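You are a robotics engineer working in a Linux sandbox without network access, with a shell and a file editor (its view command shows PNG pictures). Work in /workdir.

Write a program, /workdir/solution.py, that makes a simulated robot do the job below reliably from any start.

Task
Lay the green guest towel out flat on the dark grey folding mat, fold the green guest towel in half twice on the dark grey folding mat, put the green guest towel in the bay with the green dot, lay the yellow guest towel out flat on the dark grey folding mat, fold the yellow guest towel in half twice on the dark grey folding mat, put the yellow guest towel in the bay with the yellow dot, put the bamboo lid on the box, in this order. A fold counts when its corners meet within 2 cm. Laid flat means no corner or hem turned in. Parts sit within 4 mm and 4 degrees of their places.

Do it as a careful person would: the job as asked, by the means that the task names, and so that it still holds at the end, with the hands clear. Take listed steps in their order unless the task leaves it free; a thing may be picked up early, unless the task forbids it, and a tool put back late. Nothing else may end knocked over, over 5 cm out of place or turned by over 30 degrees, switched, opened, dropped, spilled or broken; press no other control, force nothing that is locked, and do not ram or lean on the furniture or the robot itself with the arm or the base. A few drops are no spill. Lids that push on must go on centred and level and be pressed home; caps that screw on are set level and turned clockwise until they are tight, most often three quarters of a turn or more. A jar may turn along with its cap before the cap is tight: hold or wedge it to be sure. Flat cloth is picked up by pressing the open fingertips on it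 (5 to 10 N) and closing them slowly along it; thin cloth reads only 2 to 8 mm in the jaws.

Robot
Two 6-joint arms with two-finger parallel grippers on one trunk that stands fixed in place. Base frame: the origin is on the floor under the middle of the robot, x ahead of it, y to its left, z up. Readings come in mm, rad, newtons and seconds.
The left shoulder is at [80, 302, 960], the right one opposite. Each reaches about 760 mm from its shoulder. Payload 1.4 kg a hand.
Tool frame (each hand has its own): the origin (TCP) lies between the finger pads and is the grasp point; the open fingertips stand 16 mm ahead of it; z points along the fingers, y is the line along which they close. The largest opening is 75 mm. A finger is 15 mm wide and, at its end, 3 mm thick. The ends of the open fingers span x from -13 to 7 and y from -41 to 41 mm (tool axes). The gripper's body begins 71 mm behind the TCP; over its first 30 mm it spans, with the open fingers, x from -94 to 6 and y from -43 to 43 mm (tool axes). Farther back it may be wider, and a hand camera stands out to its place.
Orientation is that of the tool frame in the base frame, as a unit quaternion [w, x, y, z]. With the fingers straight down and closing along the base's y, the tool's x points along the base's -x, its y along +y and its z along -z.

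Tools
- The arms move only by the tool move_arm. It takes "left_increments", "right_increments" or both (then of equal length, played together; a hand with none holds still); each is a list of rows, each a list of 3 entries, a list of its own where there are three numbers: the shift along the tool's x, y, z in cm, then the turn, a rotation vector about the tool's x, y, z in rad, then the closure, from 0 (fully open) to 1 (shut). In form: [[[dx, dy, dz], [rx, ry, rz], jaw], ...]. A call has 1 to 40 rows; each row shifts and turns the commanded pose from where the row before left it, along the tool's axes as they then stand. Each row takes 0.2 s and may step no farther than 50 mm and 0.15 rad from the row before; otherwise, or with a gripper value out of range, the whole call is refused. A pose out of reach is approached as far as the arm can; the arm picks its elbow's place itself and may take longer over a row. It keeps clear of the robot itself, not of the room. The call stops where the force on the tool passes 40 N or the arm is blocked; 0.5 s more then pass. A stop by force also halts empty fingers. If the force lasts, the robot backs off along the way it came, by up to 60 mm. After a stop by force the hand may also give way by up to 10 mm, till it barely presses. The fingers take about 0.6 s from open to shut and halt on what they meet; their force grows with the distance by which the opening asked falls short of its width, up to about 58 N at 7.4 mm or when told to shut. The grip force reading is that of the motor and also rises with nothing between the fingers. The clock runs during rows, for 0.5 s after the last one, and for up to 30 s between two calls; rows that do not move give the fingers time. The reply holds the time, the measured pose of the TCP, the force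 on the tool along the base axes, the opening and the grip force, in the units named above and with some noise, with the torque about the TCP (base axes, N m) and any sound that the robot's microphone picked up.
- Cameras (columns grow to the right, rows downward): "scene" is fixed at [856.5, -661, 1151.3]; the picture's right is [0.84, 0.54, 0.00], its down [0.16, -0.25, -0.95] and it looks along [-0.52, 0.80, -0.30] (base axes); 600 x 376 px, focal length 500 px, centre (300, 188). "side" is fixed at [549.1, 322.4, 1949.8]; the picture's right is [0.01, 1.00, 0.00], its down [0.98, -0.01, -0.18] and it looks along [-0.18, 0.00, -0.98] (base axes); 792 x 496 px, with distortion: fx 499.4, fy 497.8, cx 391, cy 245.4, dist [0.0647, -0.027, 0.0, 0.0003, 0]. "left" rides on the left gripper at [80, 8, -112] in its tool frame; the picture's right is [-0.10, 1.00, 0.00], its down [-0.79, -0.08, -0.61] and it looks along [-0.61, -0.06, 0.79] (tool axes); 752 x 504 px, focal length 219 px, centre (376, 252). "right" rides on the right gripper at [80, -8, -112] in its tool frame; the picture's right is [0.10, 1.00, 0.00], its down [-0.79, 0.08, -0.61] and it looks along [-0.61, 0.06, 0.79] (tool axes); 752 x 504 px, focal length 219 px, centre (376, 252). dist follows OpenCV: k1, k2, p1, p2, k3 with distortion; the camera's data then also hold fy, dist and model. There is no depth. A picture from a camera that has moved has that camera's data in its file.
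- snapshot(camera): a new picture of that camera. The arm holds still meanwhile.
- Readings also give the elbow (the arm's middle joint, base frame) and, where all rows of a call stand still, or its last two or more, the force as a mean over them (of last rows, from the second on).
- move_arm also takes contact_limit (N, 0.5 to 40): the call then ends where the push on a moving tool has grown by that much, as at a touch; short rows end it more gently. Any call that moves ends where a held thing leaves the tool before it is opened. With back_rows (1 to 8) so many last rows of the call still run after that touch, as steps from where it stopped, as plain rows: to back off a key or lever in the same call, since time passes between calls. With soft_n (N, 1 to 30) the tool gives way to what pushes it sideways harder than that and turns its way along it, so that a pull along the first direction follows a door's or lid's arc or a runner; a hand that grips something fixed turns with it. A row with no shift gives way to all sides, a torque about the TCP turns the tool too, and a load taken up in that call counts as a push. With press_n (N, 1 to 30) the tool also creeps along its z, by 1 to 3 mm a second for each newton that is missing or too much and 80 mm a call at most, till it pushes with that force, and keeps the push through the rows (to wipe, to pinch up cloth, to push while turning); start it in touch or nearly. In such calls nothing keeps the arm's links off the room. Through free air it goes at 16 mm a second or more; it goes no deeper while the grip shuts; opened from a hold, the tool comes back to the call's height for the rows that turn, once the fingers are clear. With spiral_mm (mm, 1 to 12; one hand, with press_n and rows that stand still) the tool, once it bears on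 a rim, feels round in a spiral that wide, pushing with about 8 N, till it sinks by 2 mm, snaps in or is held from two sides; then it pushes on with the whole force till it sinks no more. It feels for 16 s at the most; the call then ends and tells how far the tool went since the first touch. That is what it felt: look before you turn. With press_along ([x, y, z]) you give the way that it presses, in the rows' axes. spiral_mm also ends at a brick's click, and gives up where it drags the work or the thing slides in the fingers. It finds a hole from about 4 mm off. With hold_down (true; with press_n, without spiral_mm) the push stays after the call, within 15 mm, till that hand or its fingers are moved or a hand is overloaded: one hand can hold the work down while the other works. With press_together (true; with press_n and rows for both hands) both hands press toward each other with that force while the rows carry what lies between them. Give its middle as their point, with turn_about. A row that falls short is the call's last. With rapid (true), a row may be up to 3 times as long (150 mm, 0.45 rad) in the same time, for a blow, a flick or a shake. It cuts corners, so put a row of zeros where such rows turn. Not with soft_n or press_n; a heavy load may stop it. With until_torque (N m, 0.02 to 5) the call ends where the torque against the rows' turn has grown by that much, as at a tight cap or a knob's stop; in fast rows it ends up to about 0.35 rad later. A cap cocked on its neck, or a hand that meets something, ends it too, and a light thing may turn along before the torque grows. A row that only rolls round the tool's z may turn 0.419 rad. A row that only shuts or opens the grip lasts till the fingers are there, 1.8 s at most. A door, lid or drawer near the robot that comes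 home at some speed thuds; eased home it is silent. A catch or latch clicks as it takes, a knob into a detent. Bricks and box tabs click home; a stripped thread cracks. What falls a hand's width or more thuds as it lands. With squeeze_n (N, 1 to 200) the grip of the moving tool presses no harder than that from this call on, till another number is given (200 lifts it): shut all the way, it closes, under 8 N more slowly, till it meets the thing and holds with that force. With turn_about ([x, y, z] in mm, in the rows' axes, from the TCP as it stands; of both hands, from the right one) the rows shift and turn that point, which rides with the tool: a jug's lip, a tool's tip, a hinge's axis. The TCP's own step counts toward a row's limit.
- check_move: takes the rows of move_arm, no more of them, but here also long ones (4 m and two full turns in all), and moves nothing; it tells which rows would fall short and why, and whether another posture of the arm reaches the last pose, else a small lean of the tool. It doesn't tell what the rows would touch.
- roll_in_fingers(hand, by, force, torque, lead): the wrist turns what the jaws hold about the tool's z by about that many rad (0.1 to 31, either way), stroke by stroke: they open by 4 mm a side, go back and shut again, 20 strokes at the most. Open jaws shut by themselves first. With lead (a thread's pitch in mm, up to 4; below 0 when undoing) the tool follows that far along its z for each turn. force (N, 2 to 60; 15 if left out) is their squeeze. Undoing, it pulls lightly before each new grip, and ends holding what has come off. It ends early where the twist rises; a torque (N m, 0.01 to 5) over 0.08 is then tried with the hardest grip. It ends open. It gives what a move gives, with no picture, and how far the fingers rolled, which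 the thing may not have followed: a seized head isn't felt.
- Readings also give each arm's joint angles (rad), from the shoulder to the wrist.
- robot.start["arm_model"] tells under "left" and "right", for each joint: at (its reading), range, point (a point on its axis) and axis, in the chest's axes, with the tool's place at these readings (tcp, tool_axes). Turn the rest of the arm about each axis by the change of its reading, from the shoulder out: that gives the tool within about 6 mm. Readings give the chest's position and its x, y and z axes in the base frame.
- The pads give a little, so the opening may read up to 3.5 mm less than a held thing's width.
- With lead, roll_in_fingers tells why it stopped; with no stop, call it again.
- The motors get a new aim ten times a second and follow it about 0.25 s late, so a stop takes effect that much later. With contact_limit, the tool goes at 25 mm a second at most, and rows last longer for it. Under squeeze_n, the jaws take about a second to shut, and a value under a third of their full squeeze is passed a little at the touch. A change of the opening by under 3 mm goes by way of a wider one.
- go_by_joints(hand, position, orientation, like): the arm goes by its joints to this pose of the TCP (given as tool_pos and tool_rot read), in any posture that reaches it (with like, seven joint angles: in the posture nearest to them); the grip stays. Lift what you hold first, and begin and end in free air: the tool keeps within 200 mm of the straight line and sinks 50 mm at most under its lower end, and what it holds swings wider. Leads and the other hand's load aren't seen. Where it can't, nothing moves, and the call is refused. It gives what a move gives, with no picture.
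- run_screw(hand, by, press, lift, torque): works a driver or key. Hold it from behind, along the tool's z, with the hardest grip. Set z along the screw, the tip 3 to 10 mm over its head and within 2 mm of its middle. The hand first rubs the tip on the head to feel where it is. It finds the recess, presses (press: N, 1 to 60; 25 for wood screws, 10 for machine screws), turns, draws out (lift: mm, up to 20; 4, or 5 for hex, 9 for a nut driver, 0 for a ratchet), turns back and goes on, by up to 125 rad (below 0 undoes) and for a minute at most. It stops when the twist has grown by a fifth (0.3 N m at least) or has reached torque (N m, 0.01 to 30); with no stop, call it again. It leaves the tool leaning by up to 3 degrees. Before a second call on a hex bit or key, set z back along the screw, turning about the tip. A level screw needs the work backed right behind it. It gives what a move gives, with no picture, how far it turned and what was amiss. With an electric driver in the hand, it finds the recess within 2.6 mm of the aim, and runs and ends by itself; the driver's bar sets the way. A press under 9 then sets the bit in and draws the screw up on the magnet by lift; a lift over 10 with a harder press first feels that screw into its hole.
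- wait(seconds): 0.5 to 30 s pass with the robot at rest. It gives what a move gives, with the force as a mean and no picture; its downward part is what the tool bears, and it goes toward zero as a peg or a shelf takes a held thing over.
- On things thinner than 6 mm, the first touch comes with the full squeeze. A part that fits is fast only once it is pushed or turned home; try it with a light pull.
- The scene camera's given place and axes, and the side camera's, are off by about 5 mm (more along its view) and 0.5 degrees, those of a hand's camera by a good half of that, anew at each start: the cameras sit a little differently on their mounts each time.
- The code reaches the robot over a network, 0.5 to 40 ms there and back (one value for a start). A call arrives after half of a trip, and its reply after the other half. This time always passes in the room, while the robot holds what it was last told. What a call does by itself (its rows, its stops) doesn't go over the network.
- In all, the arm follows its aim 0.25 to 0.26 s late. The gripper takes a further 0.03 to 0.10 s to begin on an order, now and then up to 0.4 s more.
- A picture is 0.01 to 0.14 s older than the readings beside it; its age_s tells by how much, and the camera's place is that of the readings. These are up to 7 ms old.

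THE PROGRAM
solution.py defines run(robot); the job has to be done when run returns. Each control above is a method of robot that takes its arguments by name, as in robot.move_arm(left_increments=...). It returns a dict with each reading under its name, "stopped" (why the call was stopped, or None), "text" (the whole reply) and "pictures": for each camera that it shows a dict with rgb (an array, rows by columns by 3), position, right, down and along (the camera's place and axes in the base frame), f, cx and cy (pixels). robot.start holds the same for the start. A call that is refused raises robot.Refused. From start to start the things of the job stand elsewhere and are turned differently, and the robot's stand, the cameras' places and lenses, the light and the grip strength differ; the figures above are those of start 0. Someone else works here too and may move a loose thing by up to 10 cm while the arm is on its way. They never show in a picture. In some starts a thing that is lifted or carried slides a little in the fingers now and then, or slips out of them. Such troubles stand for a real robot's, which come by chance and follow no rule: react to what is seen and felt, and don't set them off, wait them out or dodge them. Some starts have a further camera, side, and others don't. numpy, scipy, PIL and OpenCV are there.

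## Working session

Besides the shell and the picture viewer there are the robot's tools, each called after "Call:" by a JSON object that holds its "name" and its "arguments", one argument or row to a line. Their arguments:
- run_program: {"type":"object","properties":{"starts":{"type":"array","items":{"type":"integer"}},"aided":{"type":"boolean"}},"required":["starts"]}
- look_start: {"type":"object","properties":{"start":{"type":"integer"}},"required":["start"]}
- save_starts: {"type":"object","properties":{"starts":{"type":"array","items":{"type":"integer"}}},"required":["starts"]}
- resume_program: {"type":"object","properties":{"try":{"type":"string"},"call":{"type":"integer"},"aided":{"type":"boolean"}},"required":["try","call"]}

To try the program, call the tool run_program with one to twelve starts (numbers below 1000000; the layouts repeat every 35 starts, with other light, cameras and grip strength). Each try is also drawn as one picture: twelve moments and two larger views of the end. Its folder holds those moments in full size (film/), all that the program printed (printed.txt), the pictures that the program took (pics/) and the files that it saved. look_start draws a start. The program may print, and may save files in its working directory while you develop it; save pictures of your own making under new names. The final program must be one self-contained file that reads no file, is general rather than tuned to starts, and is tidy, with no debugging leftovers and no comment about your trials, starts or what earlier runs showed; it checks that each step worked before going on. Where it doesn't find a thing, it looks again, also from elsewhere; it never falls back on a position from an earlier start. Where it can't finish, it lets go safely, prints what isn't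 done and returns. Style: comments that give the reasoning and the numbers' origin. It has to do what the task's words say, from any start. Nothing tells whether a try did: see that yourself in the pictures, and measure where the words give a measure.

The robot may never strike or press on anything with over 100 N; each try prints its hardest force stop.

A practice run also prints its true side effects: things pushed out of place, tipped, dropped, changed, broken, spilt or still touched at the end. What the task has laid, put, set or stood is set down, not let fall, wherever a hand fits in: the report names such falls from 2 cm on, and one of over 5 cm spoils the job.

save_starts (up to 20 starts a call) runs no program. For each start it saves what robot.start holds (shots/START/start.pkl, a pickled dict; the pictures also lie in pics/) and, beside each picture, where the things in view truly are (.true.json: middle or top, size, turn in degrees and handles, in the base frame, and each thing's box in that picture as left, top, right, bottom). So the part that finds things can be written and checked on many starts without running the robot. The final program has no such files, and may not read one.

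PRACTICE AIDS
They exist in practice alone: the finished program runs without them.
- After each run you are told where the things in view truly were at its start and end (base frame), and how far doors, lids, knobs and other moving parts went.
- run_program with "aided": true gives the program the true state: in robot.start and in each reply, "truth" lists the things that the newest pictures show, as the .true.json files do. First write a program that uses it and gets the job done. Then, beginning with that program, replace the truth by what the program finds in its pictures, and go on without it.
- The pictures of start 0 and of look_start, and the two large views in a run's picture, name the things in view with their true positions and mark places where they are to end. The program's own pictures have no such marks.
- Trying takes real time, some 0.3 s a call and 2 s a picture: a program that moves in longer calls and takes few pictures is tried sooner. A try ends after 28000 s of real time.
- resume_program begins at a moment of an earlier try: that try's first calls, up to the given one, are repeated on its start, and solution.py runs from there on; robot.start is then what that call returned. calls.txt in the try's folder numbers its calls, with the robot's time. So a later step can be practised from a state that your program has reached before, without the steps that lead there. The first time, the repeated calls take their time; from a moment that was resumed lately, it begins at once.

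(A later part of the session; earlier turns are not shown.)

Call:
{"name": "run_program", "arguments": {
  "starts": [212,215,218,221,224,227,230,233,236,239,242,244],
  "aided": false
}}

```text
start 212: the program ran to its end; ended at 1077 s after 803 calls; force stops 0; side effects: none; picture: runs/068_start212/film.png
truly, at the start (base frame, mm): green guest towel middle [463.0, 152.0, 756.0], its own corners [[463.0, 207.0, 743.0], [392.0, 158.0, 743.0], [470.0, 23.0, 747.0], [579.0, 229.0, 777.0]], 44% lying open; dark grey folding mat top [415.0, 5.0, 740.0], turned -90.0 degrees; bay with the green dot top [335.0, 365.0, 746.0], turned -90.0 degrees; yellow guest towel middle [385.0, -138.0, 754.0], its own corners [[426.0, -129.0, 743.0], [338.0, -201.0, 743.0], [366.0, -108.0, 772.0], [508.0, -43.0, 743.0]], 49% lying open; bay with the yellow dot top [505.0, 365.0, 746.0], turned -90.0 degrees; bamboo lid middle [404.0, -323.0, 758.0], turned -85.0 degrees; bamboo towel box middle [420.0, 365.0, 767.0], turned -90.0 degrees
truly, at the end (base frame, mm): green guest towel middle [326.0, 363.0, 759.0], its own corners [[398.0, 421.0, 752.0], [379.0, 418.0, 768.0], [383.0, 428.0, 758.0], [377.0, 431.0, 752.0]], 26% lying open; dark grey folding mat top [415.0, 5.0, 740.0], turned -90.0 degrees; bay with the green dot top [335.0, 365.0, 746.0], turned -90.0 degrees; yellow guest towel middle [497.0, 359.0, 759.0], its own corners [[560.0, 426.0, 760.0], [553.0, 421.0, 754.0], [566.0, 412.0, 749.0], [551.0, 419.0, 773.0]], 26% lying open; bay with the yellow dot top [505.0, 365.0, 746.0], turned -90.0 degrees; bamboo lid middle [419.0, 366.0, 804.0], turned -90.0 degrees; bamboo towel box middle [420.0, 365.0, 767.0], turned -90.0 degrees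; red t-shirt middle [430.0, 628.0, 770.0], its own corners (two of the hem, then the upper outer ends) [[382.0, 793.0, 750.0], [447.0, 709.0, 810.0], [558.0, 671.0, 751.0], [331.0, 721.0, 782.0]], the middle of its top edge [493.0, 479.0, 752.0], 19% lying open
 [126.0, 252.0]] 1.02
[3023/886] closeup yellow [486.0, 121.1, 752.0] [1.0, -0.0, 0.0] [0.0, 1.0, 0.0] False 6.0 12
[3023/886] corners [[470.8, 124.3, 752.0], [485.2, 120.7, 752.0], [484.7, 121.1, 752.0]]
[3023/886] apart 14.87 0
[3032/891] closeup yellow [480.4, -131.3, 752.0] [1.0, -0.0, 0.0] [-0.0, -1.0, -0.0] False 6.0 12
[3032/891] corners [[476.0, -130.2, 752.0], [469.6, -136.4, 752.0], [476.1, -129.3, 752.0], [468.7, -137.2, 752.0]]
[3032/891] apart 10.09 0
[3032/891] aims 10.9 7.27
[3033/891] strip [[420.0, -4.0], -0.02, [126.0, 252.0]] [[[470.8, 124.3, 752.0], [485.2, 116.9, 752.0]], [[476.0, -130.2, 752.0], [468.7, -137.2, 752.0]]] 1 16.15
[3071/903] caught 56.0 [['l', 7.0]]
[3103/907] stage top left [0.0, 1.0, 0.0] [1.0, -0.0, 0.0] [482.8, 97.1, 752.0] [475.7, 102.7, 752.0]
[3123/909] end left [0.0, 1.0, 0.0] 44.69 [11.4, 181.3, 26.0]
[3161/916] folded yellow 2 area 0.28 [[429.0, 47.0], 0.09, [137.0, 125.0]] 1.01
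[3161/916] layers yellow [1.0, 0.1, 0.0] [-0.1, 1.0, 0.0] F2
[3170/921] closeup yellow [489.1, 114.8, 765.8] [1.0, 0.1, 0.0] [-0.1, 1.0, 0.0] False 12.0 12
[3170/921] corners [[478.5, 104.8, 765.8], [484.6, 110.5, 765.8], [485.1, 110.1, 765.8]]
[3170/921] resting [[475.6, 100.8, 752.0], [490.0, 93.4, 752.0]]
[3170/921] apart 15.0 19
[3182/925] box [[420.0, 365.0], 0.01, [346.0, 176.0]] 0.65 0.97
[3184/925] stow left -0.16 [0.0, 0.0, -1.0] [0.0, 0.0, -1.0] [1.0, 0.1, 0.0] 4.55
[3184/925] flap 64.0
[3240/936] caught 75.0 [['l', 10.8]]
[3285/940] over bay yellow [1.0, 0.0, 0.0] [-0.0, 1.0, 0.0]
[3376/951] stowed yellow [1.0, 0.0, 0.0] [-0.0, 1.0, 0.0]
[3386/957] closeup yellow [564.9, 426.3, 771.8] [1.0, 0.0, 0.0] [-0.0, 1.0, 0.0] True 12.0 12
[3386/957] corners [[557.4, 416.9, 771.8], [566.4, 424.3, 771.8], [571.6, 411.0, 771.8], [566.4, 424.3, 771.8]]
[3386/957] apart 15.32 20.5
[3397/962] done yellow
[3409/967] lid [[407.0, -325.0], 0.09, [346.0, 176.0]] 0.47 0.85
[3431/976] lid [[407.0, -324.0], 0.1, [346.0, 176.0]] 0.83 0.47
[3449/987] knob 23.8
[3466/993] lifted right
[3479/999] lifted right
[3494/1006] lid [[418.0, -4.0], 0.0, [346.0, 176.0]] 0.49 0.86
[3518/1016] lid [[420.0, -3.0], 0.0, [346.0, 176.0]] 0.85 0.45
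[3531/1021] box [[420.0, 365.0], 0.01, [346.0, 176.0]] 0.63 0.97
[3551/1035] knob 23.8
[3569/1043] lifted left
[3577/1047] lifted left
[3584/1050] lifted left
[3595/1053] lifted left
[3609/1057] lifted left
[3639/1071] pressed -1.43 -3.55
[3647/1075] lid [[422.0, 363.0], 0.0, [346.0, 176.0]] 0.95 0.83
[3650/1077] returned

start 215: the program ran to its end; ended at 1186 s after 880 calls; force stops 1, the hardest at 40 N; side effects: none; picture: runs/068_start215/film.png
truly, at the start (base frame, mm): green guest towel middle [414.0, 118.0, 758.0], its own corners [[424.0, 165.0, 743.0], [341.0, 141.0, 743.0], [383.0, 7.0, 743.0], [542.0, 162.0, 776.0]], 41% lying open; dark grey folding mat top [415.0, -45.0, 740.0], turned -90.0 degrees; bay with the green dot top [335.0, 315.0, 746.0], turned -90.0 degrees; yellow guest towel middle [397.0, -193.0, 754.0], its own corners [[445.0, -187.0, 743.0], [353.0, -251.0, 744.0], [390.0, -141.0, 748.0], [508.0, -83.0, 743.0]], 47% lying open; bay with the yellow dot top [505.0, 315.0, 746.0], turned -90.0 degrees; bamboo lid middle [421.0, -426.0, 758.0], turned -91.0 degrees; bamboo towel box middle [420.0, 315.0, 767.0], turned -90.0 degrees
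truly, at the end (base frame, mm): green guest towel middle [331.0, 313.0, 759.0], its own corners [[395.0, 360.0, 755.0], [396.0, 372.0, 762.0], [394.0, 360.0, 768.0], [399.0, 371.0, 749.0]], 26% lying open; dark grey folding mat top [415.0, -45.0, 740.0], turned -90.0 degrees; bay with the green dot top [335.0, 315.0, 746.0], turned -90.0 degrees; yellow guest towel middle [501.0, 317.0, 758.0], its own corners [[565.0, 363.0, 767.0], [566.0, 376.0, 762.0], [562.0, 380.0, 756.0], [569.0, 376.0, 749.0]], 27% lying open; bay with the yellow dot top [505.0, 315.0, 746.0], turned -90.0 degrees; bamboo lid middle [420.0, 316.0, 804.0], turned -90.0 degrees; bamboo towel box middle [420.0, 315.0, 767.0], turned -90.0 degrees; red t-shirt middle [430.0, 578.0, 770.0], its own corners (two of the hem, then the upper outer ends) [[383.0, 743.0, 750.0], [447.0, 658.0, 810.0], [558.0, 621.0, 751.0], [331.0, 671.0, 782.0]], the middle of its top edge [493.0, 428.0, 752.0], 19% lying open
 [0.0, 1.0, 0.0] False 6.0 12
[3694/990] corners [[474.5, 141.9, 752.0], [485.2, 136.7, 752.0], [485.2, 136.7, 752.0], [471.8, 144.0, 752.0]]
[3694/990] apart 11.91 0
[3703/995] closeup yellow [483.8, -116.6, 752.0] [1.0, -0.0, 0.0] [-0.0, -1.0, -0.0] False 6.0 12
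[3703/995] corners [[477.9, -112.0, 752.0], [472.2, -120.0, 752.0], [471.7, -120.5, 752.0]]
[3703/995] apart 10.51 0
[3703/995] aims 5.62 11.93
[3704/995] strip [[421.0, 12.0], -0.01, [129.0, 255.0]] [[[474.5, 141.9, 752.0], [485.2, 133.2, 752.0]], [[477.9, -112.0, 752.0], [471.7, -120.5, 752.0]]] 1 13.74
[3744/1008] caught 56.0 [['l', 6.9]]
[3772/1011] stage top left [0.0, 1.0, 0.0] [1.0, -0.0, 0.0] [484.9, 116.1, 752.0] [479.5, 120.4, 752.0]
[3790/1014] end left [0.0, 1.0, 0.0] 40.81 [10.3, 189.4, 26.2]
[3810/1020] folded yellow 2 area 0.29 [[430.0, 58.0], 0.0, [139.0, 128.0]] 1.01
[3810/1020] layers yellow [1.0, 0.0, 0.0] [-0.0, 1.0, 0.0] F2
[3819/1025] closeup yellow [496.6, 122.0, 765.8] [1.0, 0.0, 0.0] [-0.0, 1.0, 0.0] False 12.0 12
[3819/1025] corners [[484.1, 112.7, 765.8], [486.2, 123.5, 765.8], [492.6, 116.0, 765.8], [484.7, 124.6, 765.8]]
[3819/1025] resting [[479.5, 120.4, 752.0], [490.2, 111.7, 752.0]]
[3819/1025] apart 11.92 19
[3829/1029] box [[435.0, 320.0], -0.02, [346.0, 176.0]] 0.81 0.79
[3831/1029] stow left -0.1 [0.1, 0.0, -1.0] [0.1, -0.0, -1.0] [1.0, 0.0, 0.0] 16.62
[3831/1029] flap 53.31
[3876/1041] caught 69.31 [['l', 10.4]]
[3914/1045] over bay yellow [1.0, -0.0, 0.0] [0.0, 1.0, 0.0]
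[3969/1054] stowed yellow [1.0, -0.0, 0.0] [0.0, 1.0, 0.0]
[3978/1059] closeup yellow [581.2, 376.1, 771.8] [1.0, -0.0, 0.0] [0.0, 1.0, 0.0] True 12.0 12
[3978/1059] corners [[579.7, 363.1, 771.8], [585.1, 375.8, 771.8], [585.4, 375.3, 771.8], [575.7, 381.5, 771.8]]
[3978/1059] apart 18.86 20.5
[3986/1064] done yellow
[3998/1069] lid [[416.0, -423.0], -0.04, [346.0, 176.0]] 0.99 0.79
[4016/1081] knob 23.7
[4033/1089] lifted right
[4042/1094] lifted right
[4058/1103] lid [[422.0, 13.0], -0.02, [346.0, 176.0]] 0.93 0.87
[4068/1108] box [[435.0, 319.0], -0.02, [346.0, 176.0]] 0.81 0.75
[4089/1123] knob 0.0
[4089/1123] trouble the knob is not in the fingers
[4102/1130] lid [[371.0, 10.0], -0.02, [346.0, 176.0]] 0.79 0.84
[4113/1135] box [[435.0, 320.0], -0.02, [346.0, 176.0]] 0.81 0.75
[4132/1148] knob 23.7
[4156/1158] lifted left
[4164/1163] lifted left
[4170/1165] lifted left
[4193/1180] pressed -2.25 -3.97
[4202/1183] lid [[433.0, 319.0], -0.04, [346.0, 176.0]] 0.96 0.85
[4206/1186] returned

start 218: the program ran to its end; ended at 852 s after 678 calls; force stops 1, the hardest at 40 N; side effects: none; picture: runs/068_start218/film.png
truly, at the start (base frame, mm): green guest towel middle [409.0, 117.0, 757.0], its own corners [[423.0, 169.0, 743.0], [339.0, 143.0, 743.0], [382.0, -5.0, 744.0], [535.0, 167.0, 779.0]], 41% lying open; dark grey folding mat top [415.0, -45.0, 740.0], turned -90.0 degrees; bay with the green dot top [335.0, 315.0, 746.0], turned -90.0 degrees; yellow guest towel middle [390.0, -196.0, 757.0], its own corners [[433.0, -192.0, 743.0], [335.0, -252.0, 744.0], [368.0, -185.0, 768.0], [504.0, -112.0, 743.0]], 41% lying open; bay with the yellow dot top [505.0, 315.0, 746.0], turned -90.0 degrees; bamboo lid middle [431.0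, -405.0, 758.0], turned -90.0 degrees; bamboo towel box middle [420.0, 315.0, 767.0], turned -90.0 degrees
truly, at the end (base frame, mm): green guest towel middle [326.0, 315.0, 759.0], its own corners [[387.0, 373.0, 751.0], [383.0, 372.0, 770.0], [390.0, 381.0, 758.0], [383.0, 381.0, 753.0]], 27% lying open; dark grey folding mat top [415.0, -45.0, 740.0], turned -90.0 degrees; bay with the green dot top [335.0, 315.0, 746.0], turned -90.0 degrees; yellow guest towel middle [491.0, 310.0, 758.0], its own corners [[557.0, 372.0, 749.0], [546.0, 375.0, 754.0], [549.0, 376.0, 761.0], [551.0, 361.0, 769.0]], 27% lying open; bay with the yellow dot top [505.0, 315.0, 746.0], turned -90.0 degrees; bamboo lid middle [419.0, 316.0, 804.0], turned -90.0 degrees; bamboo towel box middle [420.0, 315.0, 767.0], turned -90.0 degrees; red t-shirt middle [430.0, 578.0, 770.0], its own corners (two of the hem, then the upper outer ends) [[383.0, 743.0, 750.0], [447.0, 658.0, 810.0], [558.0, 621.0, 751.0], [331.0, 671.0, 782.0]], the middle of its top edge [493.0, 428.0, 752.0], 19% lying open
, 752.0], [482.0, 133.9, 752.0]]
[2315/682] apart 6.21 0
[2322/687] closeup yellow [485.6, -121.2, 752.0] [1.0, -0.0, 0.0] [-0.0, -1.0, -0.0] False 6.0 12
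[2322/687] corners [[477.1, -121.7, 752.0], [481.4, -122.8, 752.0], [480.9, -123.2, 752.0]]
[2322/687] apart 4.41 0
[2322/687] aims 2.54 8.98
[2323/687] strip [[423.0, 6.0], -0.0, [125.0, 254.0]] [[[475.9, 132.8, 752.0], [482.0, 132.8, 752.0]], [[477.1, -121.7, 752.0], [481.4, -121.7, 752.0]]] 1 17.35
[2337/698] stopped stopped in row 3 (left hand): the force on the tool passed its limit at 40 N (the readings
[2339/699] touch a move ended early: stopped in row 3 (left hand): the force on the tool passed its limit at 40 N (the readings are from after the stop); the commanded pose is now the measured one
[2356/704] caught 56.0 [['l', 6.8]]
[2372/707] stage top left [0.0, 1.0, 0.0] [1.0, -0.0, 0.0] [484.2, 109.7, 752.0] [487.3, 111.3, 752.0]
[2381/710] end left [0.0, 1.0, 0.0] 40.29 [8.8, 189.0, 27.2]
[2397/716] folded yellow 2 area 0.29 [[434.0, 59.0], 0.04, [142.0, 127.0]] 1.0
[2397/716] layers yellow [1.0, 0.0, 0.0] [-0.0, 1.0, 0.0] F2
[2404/721] closeup yellow [499.2, 125.1, 765.8] [1.0, 0.0, 0.0] [-0.0, 1.0, 0.0] False 12.0 12
[2404/721] corners [[487.9, 107.4, 765.8], [486.3, 125.4, 765.8], [492.6, 113.8, 765.8], [486.8, 124.9, 765.8]]
[2404/721] resting [[481.2, 109.7, 752.0], [487.3, 109.7, 752.0]]
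[2404/721] apart 18.03 19
[2412/725] box [[421.0, 313.0], -0.02, [346.0, 176.0]] 0.7 0.95
[2413/725] stow left -0.16 [0.0, 0.0, -1.0] [0.0, 0.0, -1.0] [1.0, 0.1, 0.0] 11.63
[2413/725] flap 57.88
[2441/736] caught 73.88 [['l', 11.8]]
[2460/740] over bay yellow [1.0, -0.0, 0.0] [0.0, 1.0, 0.0]
[2494/749] stowed yellow [1.0, -0.0, 0.0] [0.0, 1.0, 0.0]
[2501/754] closeup yellow [566.9, 370.1, 771.8] [1.0, -0.0, 0.0] [0.0, 1.0, 0.0] True 12.0 12
[2501/754] corners [[558.6, 351.3, 771.8], [563.9, 364.8, 771.8], [564.3, 364.3, 771.8], [553.9, 370.2, 771.8]]
[2501/754] apart 19.49 20.5
[2508/759] done yellow
[2515/764] lid [[417.0, -411.0], -0.03, [346.0, 176.0]] 0.7 0.87
[2527/774] knob 23.6
[2542/783] lifted right
[2548/788] lifted right
[2560/796] lid [[422.0, 4.0], -0.02, [346.0, 176.0]] 0.68 0.86
[2568/801] box [[421.0, 313.0], -0.02, [346.0, 176.0]] 0.72 0.95
[2581/812] knob 23.6
[2597/821] lifted left
[2601/823] lifted left
[2605/825] lifted left
[2612/829] lifted left
[2621/832] lifted left
[2639/846] pressed -1.42 -2.35
[2644/850] lid [[423.0, 312.0], -0.03, [346.0, 176.0]] 0.78 0.83
[2647/852] returned

start 221: the program ran to its end; ended at 1824 s after 1427 calls; force stops 1, the hardest at 40 N; side effects: none; picture: runs/068_start221/film.png
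truly, at the start (base frame, mm): green guest towel middle [378.0, 5.0, 757.0], its own corners [[380.0, 58.0, 743.0], [303.0, 19.0, 743.0], [376.0, -122.0, 747.0], [505.0, 75.0, 771.0]], 44% lying open; dark grey folding mat top [365.0, -145.0, 740.0], turned -90.0 degrees; bay with the green dot top [285.0, 215.0, 746.0], turned -90.0 degrees; yellow guest towel middle [383.0, -280.0, 755.0], its own corners [[421.0, -269.0, 743.0], [344.0, -345.0, 743.0], [360.0, -255.0, 774.0], [494.0, -174.0, 743.0]], 47% lying open; bay with the yellow dot top [455.0, 215.0, 746.0], turned -90.0 degrees; bamboo lid middle [365.0, -499.0, 758.0], turned -94.0 degrees; bamboo towel box middle [370.0, 215.0, 767.0], turned -90.0 degrees; blue t-shirt middle [677.0, -378.0, 780.0], its own corners (two of the hem, then the upper outer ends) [[688.0, -375.0, 789.0], [644.0, -516.0, 781.0], [689.0, -406.0, 840.0], [535.0, -281.0, 743.0]], the middle of its top edge [581.0, -366.0, 768.0], 15% lying open
truly, at the end (base frame, mm): green guest towel middle [273.0, 215.0, 759.0], its own corners [[328.0, 280.0, 749.0], [318.0, 284.0, 770.0], [334.0, 284.0, 764.0], [332.0, 274.0, 755.0]], 26% lying open; dark grey folding mat top [365.0, -145.0, 740.0], turned -90.0 degrees; yellow guest towel middle [409.0, -63.0, 743.0], its own corners [[285.0, 68.0, 744.0], [283.0, -191.0, 748.0], [537.0, -189.0, 743.0], [536.0, 65.0, 746.0]], 98% lying open; bay with the yellow dot top [455.0, 215.0, 746.0], turned -90.0 degrees; bamboo lid middle [365.0, -499.0, 758.0], turned -94.0 degrees; bamboo towel box middle [370.0, 215.0, 767.0], turned -90.0 degrees; blue t-shirt middle [676.0, -378.0, 780.0], its own corners (two of the hem, then the upper outer ends) [[688.0, -375.0, 789.0], [644.0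, -517.0, 781.0], [688.0, -407.0, 840.0], [536.0, -281.0, 742.0]], the middle of its top edge [582.0, -366.0, 764.0], 15% lying open; red t-shirt middle [380.0, 478.0, 770.0], its own corners (two of the hem, then the upper outer ends) [[332.0, 643.0, 750.0], [397.0, 558.0, 810.0], [508.0, 521.0, 751.0], [281.0, 571.0, 782.0]], the middle of its top edge [443.0, 328.0, 752.0], 19% lying open
296.0, 79.3, 740.0]]
[6152/1711] shape yellow area 1.05 [[309.3, -183.7, 740.0], [562.3, -173.7, 740.0], [554.6, 78.1, 740.0], [298.4, 73.9, 740.0]]
[6177/1721] shape yellow area 1.06 [[295.6, -184.8, 740.0], [550.1, -174.5, 740.0], [544.0, 78.3, 740.0], [286.0, 74.0, 740.0]]
[6219/1733] caught 55.0 [['l', 5.9], ['r', 4.4]]
[6219/1733] pinched [[[419.7, 54.3, 740.0], [[-0.0, 1.0, 0.0], [1.0, 0.0, -0.3], [-0.3, 0.0, -1.0]]], [[435.7, -157.3, 740.0], [[0.0, -1.0, -0.0], [-1.0, -0.0, 0.3], [-0.3, 0.0, -1.0]]]]
[6279/1745] folded yellow 1 area 0.54 [[462.0, -41.0], 0.02, [129.0, 262.0]] 1.0
[6287/1750] closeup yellow [523.2, 91.1, 752.0] [1.0, 0.0, 0.0] [-0.0, 1.0, 0.0] False 6.0 12
[6287/1750] corners [[518.9, 80.5, 752.0], [508.9, 95.1, 752.0], [519.3, 78.8, 752.0], [508.3, 95.6, 752.0]]
[6287/1750] apart 18.35 0
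[6297/1755] closeup yellow [529.0, -170.9, 752.0] [1.0, 0.0, 0.0] [0.0, -1.0, -0.0] False 6.0 12
[6297/1755] corners [[508.7, -176.5, 752.0], [532.7, -162.0, 752.0], [532.7, -162.0, 752.0], [505.6, -176.6, 752.0]]
[6297/1755] apart 28.09 0
[6297/1755] aims 8.49 5.49
[6300/1755] slide [-30.0, 0.0, 0.0]
[6338/1769] folded yellow 1 area 0.54 [[440.0, -37.0], 0.0, [129.0, 263.0]] 1.0
[6346/1774] closeup yellow [504.1, 94.6, 752.0] [1.0, 0.0, 0.0] [-0.0, 1.0, 0.0] False 6.0 12
[6346/1774] corners [[500.1, 81.2, 752.0], [491.4, 96.7, 752.0], [500.6, 79.7, 752.0], [490.3, 97.4, 752.0]]
[6346/1774] apart 18.88 0
[6355/1779] closeup yellow [504.5, -168.0, 752.0] [1.0, 0.0, 0.0] [0.0, -1.0, -0.0] False 6.0 12
[6355/1779] corners [[487.0, -170.1, 752.0], [511.0, -155.7, 752.0], [511.0, -155.7, 752.0], [484.1, -171.2, 752.0]]
[6355/1779] apart 27.99 0
[6357/1779] strip [[440.0, -37.0], 0.0, [129.0, 263.0]] [[[500.1, 81.2, 752.0], [490.3, 97.4, 752.0]], [[487.0, -170.1, 752.0], [511.0, -153.8, 752.0]]] 1 35.59
[6357/1779] trouble the towel's corners lie 36 mm apart
[6357/1779] choice 0 [[[478.1, 59.2, 752.0], True], [[464.9, -148.1, 752.0], True]]
[6405/1793] caught 32.0 [['l', 0.0], ['r', 3.5]]
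[6438/1798] stopped stopped in row 5 (left hand): the held thing left the tool; the commanded pose is now the 
[6446/1799] closing a move ended early: stopped in row 5 (left hand): the held thing left the tool; the commanded pose is now the measured one
[6466/1802] caught 41.0 [['l', 3.7]]
[6500/1807] taut 213.33 243.94 -1.0
[6551/1817] shape yellow area 1.02 [[294.9, -183.0, 740.0], [547.3, -179.7, 740.0], [545.8, 71.9, 740.0], [296.5, 75.5, 740.0]]
[6567/1824] cut off

start 224: the program ran to its end; ended at 1594 s after 1165 calls; force stops 1, the hardest at 40 N; side effects: none; picture: runs/068_start224/film.png
truly, at the start (base frame, mm): green guest towel middle [398.0, 163.0, 765.0], its own corners [[408.0, 197.0, 743.0], [329.0, 164.0, 743.0], [354.0, 193.0, 812.0], [530.0, 219.0, 755.0]], 26% lying open; dark grey folding mat top [365.0, 5.0, 740.0], turned -90.0 degrees; bay with the green dot top [285.0, 365.0, 746.0], turned -90.0 degrees; yellow guest towel middle [389.0, -128.0, 754.0], its own corners [[432.0, -122.0, 743.0], [346.0, -195.0, 743.0], [370.0, -96.0, 770.0], [506.0, -25.0, 743.0]], 49% lying open; bay with the yellow dot top [455.0, 365.0, 746.0], turned -90.0 degrees; bamboo lid middle [370.0, -383.0, 758.0], turned -91.0 degrees; bamboo towel box middle [370.0, 365.0, 767.0], turned -90.0 degrees
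truly, at the end (base frame, mm): green guest towel middle [280.0, 358.0, 761.0], its own corners [[338.0, 416.0, 749.0], [335.0, 408.0, 775.0], [344.0, 420.0, 761.0], [333.0, 424.0, 757.0]], 25% lying open; dark grey folding mat top [365.0, 5.0, 740.0], turned -90.0 degrees; bay with the green dot top [286.0, 365.0, 746.0], turned -90.0 degrees; yellow guest towel middle [446.0, 361.0, 760.0], its own corners [[505.0, 425.0, 763.0], [514.0, 415.0, 756.0], [514.0, 416.0, 749.0], [504.0, 409.0, 773.0]], 26% lying open; bay with the yellow dot top [456.0, 365.0, 746.0], turned -90.0 degrees; bamboo lid middle [371.0, 365.0, 804.0], turned -90.0 degrees; bamboo towel box middle [371.0, 365.0, 767.0], turned -90.0 degrees; red t-shirt middle [380.0, 628.0, 770.0], its own corners (two of the hem, then the upper outer ends) [[333.0, 793.0, 750.0], [397.0, 708.0, 810.0], [508.0, 671.0, 751.0], [281.0, 721.0, 782.0]], the middle of its top edge [443.0, 478.0, 752.0], 19% lying open
.0, -1.0, 0.0], [-1.0, 0.0, 0.3], [-0.3, 0.0, -1.0]]]]
[5616/1423] folded yellow 1 area 0.52 [[423.0, 13.0], -0.02, [128.0, 255.0]] 0.99
[5624/1428] closeup yellow [489.7, 139.2, 752.0] [1.0, -0.0, 0.0] [0.0, 1.0, 0.0] False 6.0 12
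[5624/1428] corners [[482.2, 139.3, 752.0], [480.8, 139.5, 752.0], [480.3, 139.9, 752.0]]
[5624/1428] apart 9.24 0
[5632/1433] closeup yellow [484.3, -115.9, 752.0] [1.0, -0.0, 0.0] [-0.0, -1.0, -0.0] False 6.0 12
[5632/1433] corners [[477.7, -116.8, 752.0], [476.1, -117.0, 752.0], [475.1, -117.9, 752.0]]
[5632/1433] apart 2.92 0
[5632/1433] aims 14.14 8.1
[5634/1433] strip [[423.0, 13.0], -0.02, [128.0, 255.0]] [[[482.2, 139.3, 752.0], [473.0, 138.9, 752.0]], [[477.7, -116.8, 752.0], [475.1, -117.4, 752.0]]] 1 16.6
[5666/1447] caught 56.0 [['l', 6.6]]
[5692/1450] stage top left [0.0, 1.0, 0.0] [1.0, -0.0, 0.0] [482.4, 114.3, 752.0] [487.1, 117.7, 752.0]
[5711/1453] end left [0.0, 1.0, 0.0] 41.3 [6.2, 188.3, 25.8]
[5732/1460] folded yellow 2 area 0.28 [[428.0, 60.0], 0.05, [135.0, 127.0]] 1.01
[5732/1460] layers yellow [1.0, 0.1, 0.0] [-0.1, 1.0, 0.0] F2
[5741/1464] closeup yellow [488.7, 126.8, 765.8] [1.0, 0.1, 0.0] [-0.1, 1.0, 0.0] False 12.0 12
[5741/1464] corners [[478.5, 112.3, 765.8], [480.2, 127.7, 765.8], [488.4, 116.2, 765.8], [479.8, 128.1, 765.8]]
[5741/1464] resting [[487.0, 114.5, 752.0], [477.8, 114.0, 752.0]]
[5741/1464] apart 15.86 19
[5749/1468] box [[382.0, 360.0], -0.02, [346.0, 176.0]] 0.83 0.95
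[5750/1468] stow left -0.16 [0.0, 0.0, -1.0] [0.0, 0.0, -1.0] [1.0, 0.1, 0.0] 14.14
[5750/1468] flap 55.23
[5796/1480] caught 71.23 [['l', 9.8]]
[5826/1484] over bay yellow [1.0, -0.0, 0.0] [0.0, 1.0, 0.0]
[5882/1494] stowed yellow [1.0, -0.0, 0.0] [0.0, 1.0, 0.0]
[5889/1500] closeup yellow [528.6, 416.6, 771.8] [1.0, -0.0, 0.0] [0.0, 1.0, 0.0] True 12.0 12
[5889/1500] corners [[520.6, 398.8, 771.8], [524.1, 415.6, 771.8], [530.8, 405.8, 771.8], [524.1, 415.6, 771.8]]
[5889/1500] apart 17.16 20.5
[5899/1504] done yellow
[5909/1509] lid [[365.0, -390.0], -0.05, [346.0, 176.0]] 0.86 0.84
[5927/1520] knob 23.8
[5980/1530] lifted right
[5991/1535] lifted right
[6006/1544] lid [[413.0, 10.0], -0.02, [346.0, 176.0]] 0.92 0.86
[6016/1548] box [[382.0, 360.0], -0.02, [346.0, 176.0]] 0.83 0.95
[6032/1558] knob 23.8
[6052/1566] lifted left
[6058/1568] lifted left
[6067/1571] lifted left
[6079/1575] lifted left
[6106/1589] pressed -1.0 -2.35
[6114/1592] lid [[385.0, 358.0], -0.02, [346.0, 176.0]] 0.97 0.83
[6116/1594] returned

start 227: the program ran to its end; ended at 1508 s after 1125 calls; force stops 0; side effects: none; picture: runs/068_start227/film.png
truly, at the start (base frame, mm): green guest towel middle [416.0, 131.0, 757.0], its own corners [[420.0, 181.0, 743.0], [345.0, 143.0, 743.0], [408.0, 9.0, 744.0], [537.0, 198.0, 774.0]], 42% lying open; dark grey folding mat top [415.0, -45.0, 740.0], turned -90.0 degrees; bay with the green dot top [335.0, 315.0, 746.0], turned -90.0 degrees; yellow guest towel middle [394.0, -178.0, 756.0], its own corners [[425.0, -160.0, 743.0], [358.0, -239.0, 743.0], [393.0, -113.0, 770.0], [520.0, -107.0, 743.0]], 43% lying open; bay with the yellow dot top [505.0, 315.0, 746.0], turned -90.0 degrees; bamboo lid middle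 [436.0, -383.0, 758.0], turned -88.0 degrees; bamboo towel box middle [420.0, 315.0, 767.0], turned -90.0 degrees
truly, at the end (base frame, mm): green guest towel middle [328.0, 315.0, 762.0], its own corners [[383.0, 374.0, 760.0], [387.0, 378.0, 768.0], [385.0, 366.0, 770.0], [385.0, 372.0, 753.0]], 25% lying open; dark grey folding mat top [415.0, -45.0, 740.0], turned -90.0 degrees; bay with the green dot top [334.0, 315.0, 746.0], turned -90.0 degrees; yellow guest towel middle [491.0, 311.0, 758.0], its own corners [[554.0, 360.0, 771.0], [552.0, 375.0, 764.0], [545.0, 373.0, 753.0], [556.0, 367.0, 749.0]], 27% lying open; bay with the yellow dot top [504.0, 315.0, 746.0], turned -90.0 degrees; bamboo lid middle [418.0, 316.0, 804.0], turned -90.0 degrees; bamboo towel box middle [419.0, 315.0, 767.0], turned -90.0 degrees; red t-shirt middle [430.0, 578.0, 770.0], its own corners (two of the hem, then the upper outer ends) [[383.0, 743.0, 750.0], [447.0, 658.0, 810.0], [558.0, 621.0, 751.0], [331.0, 671.0, 782.0]], the middle of its top edge [493.0, 428.0, 752.0], 19% lying open
.0, -0.0], [-1.0, -0.0, 0.3], [-0.3, 0.0, -1.0]]]]
[5273/1334] folded yellow 1 area 0.54 [[418.0, -5.0], -0.01, [130.0, 256.0]] 1.01
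[5282/1338] closeup yellow [484.3, 122.1, 752.0] [1.0, -0.0, 0.0] [0.0, 1.0, 0.0] False 6.0 12
[5282/1338] corners [[474.3, 123.7, 752.0], [483.0, 120.0, 752.0], [483.5, 119.5, 752.0], [472.2, 125.8, 752.0]]
[5282/1338] apart 10.07 0
[5291/1343] closeup yellow [481.8, -134.2, 752.0] [1.0, -0.0, 0.0] [-0.0, -1.0, -0.0] False 6.0 12
[5291/1343] corners [[475.8, -130.7, 752.0], [472.8, -136.4, 752.0], [471.8, -137.1, 752.0]]
[5291/1343] apart 7.59 0
[5291/1343] aims 5.35 9.17
[5292/1343] strip [[418.0, -5.0], -0.01, [130.0, 256.0]] [[[474.3, 123.7, 752.0], [483.5, 117.1, 752.0]], [[475.8, -130.7, 752.0], [471.8, -137.1, 752.0]]] 1 12.23
[5330/1357] caught 56.0 [['l', 7.2]]
[5353/1361] stage top left [0.0, 1.0, 0.0] [1.0, -0.0, 0.0] [484.0, 100.1, 752.0] [479.4, 102.1, 752.0]
[5366/1363] end left [0.0, 1.0, 0.0] 40.86 [16.0, 193.2, 24.1]
[5388/1370] folded yellow 2 area 0.29 [[429.0, 51.0], -0.04, [145.0, 127.0]] 0.99
[5388/1370] layers yellow [1.0, -0.0, 0.0] [0.0, 1.0, 0.0] F2
[5396/1374] closeup yellow [501.5, 111.4, 765.8] [1.0, -0.0, 0.0] [0.0, 1.0, 0.0] False 12.0 12
[5396/1374] corners [[492.0, 100.8, 765.8], [491.3, 111.8, 765.8], [491.3, 111.8, 765.8]]
[5396/1374] resting [[479.4, 103.4, 752.0], [488.6, 96.8, 752.0]]
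[5396/1374] apart 12.27 19
[5405/1378] box [[416.0, 337.0], 0.01, [346.0, 176.0]] 0.74 1.02
[5407/1378] stow left -0.09 [0.1, -0.0, -1.0] [0.1, -0.0, -1.0] [1.0, -0.1, 0.0] 11.17
[5407/1378] flap 58.14
[5457/1390] caught 74.14 [['l', 10.0]]
[5490/1394] over bay yellow [1.0, 0.0, 0.0] [-0.0, 1.0, 0.0]
[5544/1404] stowed yellow [1.0, 0.0, 0.0] [-0.0, 1.0, 0.0]
[5561/1410] closeup yellow [560.8, 398.5, 771.8] [1.0, 0.0, 0.0] [-0.0, 1.0, 0.0] True 12.0 12
[5561/1410] corners [[585.4, 392.3, 771.8], [584.1, 410.4, 771.8], [583.1, 411.2, 771.8]]
[5561/1410] apart 19.03 20.5
[5582/1414] done yellow
[5592/1420] lid [[435.0, -363.0], 0.03, [346.0, 176.0]] 0.74 0.87
[5612/1430] knob 23.6
[5629/1436] lifted right
[5635/1439] lifted right
[5649/1446] lid [[414.0, -1.0], 0.01, [346.0, 176.0]] 0.72 0.86
[5661/1450] box [[419.0, 337.0], 0.01, [346.0, 176.0]] 0.75 1.24
[5686/1465] knob 23.6
[5711/1476] lifted left
[5717/1479] lifted left
[5723/1481] lifted left
[5731/1485] lifted left
[5742/1489] lifted left
[5771/1502] pressed -0.85 -0.3
[5779/1506] lid [[417.0, 336.0], -0.0, [346.0, 176.0]] 0.87 0.83
[5782/1508] returned

start 230: the program ran to its end; ended at 655 s after 508 calls; force stops 0; side effects: none; picture: runs/068_start230/film.png
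truly, at the start (base frame, mm): green guest towel middle [592.0, 63.0, 757.0], its own corners [[600.0, 114.0, 743.0], [522.0, 81.0, 743.0], [576.0, -58.0, 747.0], [717.0, 123.0, 774.0]], 42% lying open; dark grey folding mat top [515.0, -95.0, 740.0], turned -90.0 degrees; bay with the green dot top [435.0, 265.0, 746.0], turned -90.0 degrees; yellow guest towel middle [465.0, -205.0, 754.0], its own corners [[512.0, -196.0, 743.0], [419.0, -261.0, 743.0], [453.0, -145.0, 748.0], [572.0, -91.0, 743.0]], 48% lying open; bay with the yellow dot top [605.0, 265.0, 746.0], turned -90.0 degrees; bamboo lid middle [506.0, -472.0, 758.0], turned -93.0 degrees; bamboo towel box middle [520.0, 265.0, 767.0], turned -90.0 degrees
truly, at the end (base frame, mm): green guest towel middle [434.0, 258.0, 759.0], its own corners [[499.0, 317.0, 751.0], [485.0, 314.0, 771.0], [494.0, 325.0, 760.0], [482.0, 321.0, 755.0]], 25% lying open; dark grey folding mat top [515.0, -95.0, 740.0], turned -90.0 degrees; bay with the green dot top [435.0, 265.0, 746.0], turned -90.0 degrees; yellow guest towel middle [609.0, 261.0, 758.0], its own corners [[673.0, 308.0, 770.0], [675.0, 321.0, 760.0], [671.0, 320.0, 754.0], [680.0, 312.0, 749.0]], 27% lying open; bay with the yellow dot top [605.0, 265.0, 746.0], turned -90.0 degrees; bamboo lid middle [519.0, 266.0, 804.0], turned -90.0 degrees; bamboo towel box middle [520.0, 265.0, 767.0], turned -90.0 degrees; red t-shirt middle [530.0, 528.0, 770.0], its own corners (two of the hem, then the upper outer ends) [[482.0, 693.0, 750.0], [547.0, 608.0, 810.0], [658.0, 571.0, 751.0], [431.0, 621.0, 782.0]], the middle of its top edge [593.0, 378.0, 752.0], 19% lying open
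inched [[[485.4, 88.6, 740.0], [[-0.1, 1.0, 0.0], [1.0, 0.1, -0.3], [-0.3, 0.0, -1.0]]], [[494.5, -123.8, 740.0], [[0.1, -1.0, -0.0], [-1.0, -0.1, 0.3], [-0.3, 0.0, -1.0]]]]
[1552/484] folded yellow 1 area 0.54 [[422.0, -17.0], -0.01, [129.0, 258.0]] 1.02
[1558/489] closeup yellow [487.9, 111.2, 752.0] [1.0, -0.0, 0.0] [0.0, 1.0, 0.0] False 6.0 12
[1558/489] corners [[477.9, 112.8, 752.0], [485.0, 108.2, 752.0], [485.4, 107.8, 752.0]]
[1558/489] apart 9.05 0
[1564/494] closeup yellow [485.5, -146.3, 752.0] [1.0, -0.0, 0.0] [-0.0, -1.0, -0.0] False 6.0 12
[1564/494] corners [[479.5, -142.3, 752.0], [476.7, -149.9, 752.0], [476.3, -150.4, 752.0]]
[1564/494] apart 8.71 0
[1564/494] aims 7.19 7.64
[1565/494] strip [[422.0, -17.0], -0.01, [129.0, 258.0]] [[[477.9, 112.8, 752.0], [485.4, 104.6, 752.0]], [[479.5, -142.3, 752.0], [476.3, -150.4, 752.0]]] 1 11.09
[1588/508] caught 56.0 [['l', 6.8]]
[1603/512] stage top left [0.0, 1.0, 0.0] [1.0, -0.0, 0.0] [486.7, 84.8, 752.0] [483.0, 91.3, 752.0]
[1609/514] end left [0.0, 1.0, 0.0] 42.63 [11.2, 183.8, 26.8]
[1623/520] folded yellow 2 area 0.29 [[432.0, 29.0], -0.0, [141.0, 129.0]] 1.01
[1623/520] layers yellow [1.0, -0.0, 0.0] [0.0, 1.0, 0.0] F2
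[1630/525] closeup yellow [499.3, 93.1, 765.8] [1.0, -0.0, 0.0] [0.0, 1.0, 0.0] False 12.0 12
[1630/525] corners [[483.9, 85.1, 765.8], [485.7, 97.1, 765.8], [485.2, 97.6, 765.8]]
[1630/525] resting [[483.0, 88.9, 752.0], [490.4, 80.8, 752.0]]
[1630/525] apart 14.66 19
[1637/529] box [[521.0, 260.0], 0.0, [346.0, 176.0]] 0.82 0.8
[1638/529] stow left 0.2 [0.4, -0.0, -0.9] [0.4, -0.1, -0.9] [1.0, -0.0, 0.0] 15.12
[1638/529] flap 55.31
[1678/540] caught 71.31 [['l', 9.9]]
[1701/545] over bay yellow [1.0, 0.0, 0.0] [-0.0, 1.0, 0.0]
[1751/556] stowed yellow [1.0, 0.0, 0.0] [-0.0, 1.0, 0.0]
[1768/564] closeup yellow [666.4, 320.5, 771.8] [1.0, 0.0, 0.0] [-0.0, 1.0, 0.0] True 12.0 -20
[1768/564] corners [[677.1, 300.4, 771.8], [678.7, 315.7, 771.8], [679.8, 314.1, 771.8]]
[1768/564] apart 15.4 20.5
[1775/568] done yellow
[1784/573] lid [[506.0, -479.0], -0.06, [346.0, 176.0]] 0.95 0.85
[1797/584] knob 23.8
[1808/591] lifted right
[1817/596] lifted right
[1827/604] lid [[479.0, -15.0], 0.01, [346.0, 176.0]] 0.93 0.92
[1833/607] box [[522.0, 260.0], 0.0, [346.0, 176.0]] 0.82 0.81
[1849/620] knob 23.8
[1863/627] lifted left
[1871/632] lifted left
[1877/635] lifted left
[1899/649] pressed -2.64 -4.05
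[1906/652] lid [[518.0, 259.0], 0.0, [346.0, 176.0]] 0.98 0.83
[1908/655] returned

start 233: the program ran to its end; ended at 1479 s after 1089 calls; force stops 6, the hardest at 40 N; side effects: none; picture: runs/068_start233/film.png
truly, at the start (base frame, mm): green guest towel middle [470.0, 159.0, 757.0], its own corners [[474.0, 209.0, 743.0], [399.0, 170.0, 743.0], [467.0, 33.0, 747.0], [587.0, 229.0, 776.0]], 42% lying open; dark grey folding mat top [465.0, 5.0, 740.0], turned -90.0 degrees; bay with the green dot top [385.0, 365.0, 746.0], turned -90.0 degrees; yellow guest towel middle [437.0, -134.0, 754.0], its own corners [[482.0, -130.0, 743.0], [387.0, -188.0, 743.0], [430.0, -93.0, 765.0], [564.0, -44.0, 743.0]], 49% lying open; bay with the yellow dot top [555.0, 365.0, 746.0], turned -90.0 degrees; bamboo lid middle [454.0, -354.0, 758.0], turned -94.0 degrees; bamboo towel box middle [470.0, 365.0, 767.0], turned -90.0 degrees
truly, at the end (base frame, mm): green guest towel middle [381.0, 364.0, 759.0], its own corners [[449.0, 419.0, 752.0], [436.0, 413.0, 772.0], [445.0, 424.0, 760.0], [439.0, 431.0, 754.0]], 26% lying open; dark grey folding mat top [465.0, 5.0, 740.0], turned -90.0 degrees; bay with the green dot top [385.0, 365.0, 746.0], turned -90.0 degrees; yellow guest towel middle [555.0, 363.0, 758.0], its own corners [[622.0, 421.0, 749.0], [616.0, 411.0, 774.0], [623.0, 425.0, 763.0], [610.0, 424.0, 755.0]], 26% lying open; bay with the yellow dot top [555.0, 365.0, 746.0], turned -90.0 degrees; bamboo lid middle [470.0, 365.0, 804.0], turned -90.0 degrees; bamboo towel box middle [470.0, 365.0, 767.0], turned -90.0 degrees; red t-shirt middle [480.0, 628.0, 770.0], its own corners (two of the hem, then the upper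 outer ends) [[433.0, 793.0, 750.0], [497.0, 708.0, 810.0], [608.0, 671.0, 751.0], [381.0, 721.0, 782.0]], the middle of its top edge [543.0, 478.0, 752.0], 19% lying open
69.0, 124.3, 752.0], [480.2, 121.7, 752.0], [479.7, 122.2, 752.0]]
[4743/1310] apart 11.54 0
[4752/1315] closeup yellow [489.8, -130.9, 752.0] [1.0, 0.0, 0.0] [0.0, -1.0, -0.0] False 6.0 12
[4752/1315] corners [[481.8, -130.6, 752.0], [480.8, -131.7, 752.0], [481.1, -131.2, 752.0], [472.8, -137.1, 752.0]]
[4752/1315] apart 11.1 0
[4752/1315] aims 9.97 8.13
[4753/1315] strip [[422.0, -6.0], 0.03, [128.0, 254.0]] [[[469.0, 124.3, 752.0], [480.3, 118.4, 752.0]], [[481.8, -130.6, 752.0], [472.8, -137.1, 752.0]]] 1 14.1
[4772/1327] stopped stopped in row 3 (left hand): the force on the tool passed its limit at 40 N (the readings
[4776/1328] touch a move ended early: stopped in row 3 (left hand): the force on the tool passed its limit at 40 N (the readings are from after the stop); the commanded pose is now the measured one
[4805/1334] caught 56.0 [['l', 7.9]]
[4826/1338] stage top left [-0.0, 1.0, 0.0] [1.0, 0.0, 0.0] [480.6, 102.2, 752.0] [475.0, 103.0, 752.0]
[4840/1340] end left [-0.0, 1.0, 0.0] 44.2 [8.2, 187.7, 28.5]
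[4858/1347] folded yellow 2 area 0.28 [[429.0, 50.0], 0.01, [142.0, 123.0]] 1.01
[4858/1347] layers yellow [1.0, 0.0, 0.0] [-0.0, 1.0, 0.0] F2
[4865/1352] closeup yellow [496.5, 112.2, 765.8] [1.0, 0.0, 0.0] [-0.0, 1.0, 0.0] False 12.0 12
[4865/1352] corners [[484.1, 101.6, 765.8], [488.4, 114.0, 765.8], [488.9, 113.5, 765.8]]
[4865/1352] resting [[474.9, 105.1, 752.0], [486.2, 99.3, 752.0]]
[4865/1352] apart 13.34 19
[4873/1356] box [[473.0, 365.0], 0.0, [346.0, 176.0]] 0.83 0.81
[4874/1356] stow left 0.05 [0.2, 0.0, -1.0] [0.2, -0.0, -1.0] [1.0, 0.0, 0.0] 11.73
[4874/1356] flap 55.85
[4912/1367] caught 71.85 [['l', 10.9]]
[4948/1371] over bay yellow [1.0, 0.0, 0.0] [-0.0, 1.0, 0.0]
[4992/1380] stowed yellow [1.0, 0.0, 0.0] [-0.0, 1.0, 0.0]
[5005/1387] closeup yellow [618.1, 425.2, 771.8] [1.0, 0.0, 0.0] [-0.0, 1.0, 0.0] True 12.0 0
[5005/1387] corners [[619.0, 407.8, 771.8], [627.3, 420.2, 771.8], [627.7, 419.7, 771.8]]
[5005/1387] apart 14.93 20.5
[5013/1391] done yellow
[5022/1396] lid [[456.0, -357.0], -0.08, [346.0, 176.0]] 0.91 0.85
[5042/1409] knob 23.8
[5057/1415] lifted right
[5070/1420] lifted right
[5085/1428] lid [[430.0, -3.0], 0.01, [346.0, 176.0]] 0.91 0.9
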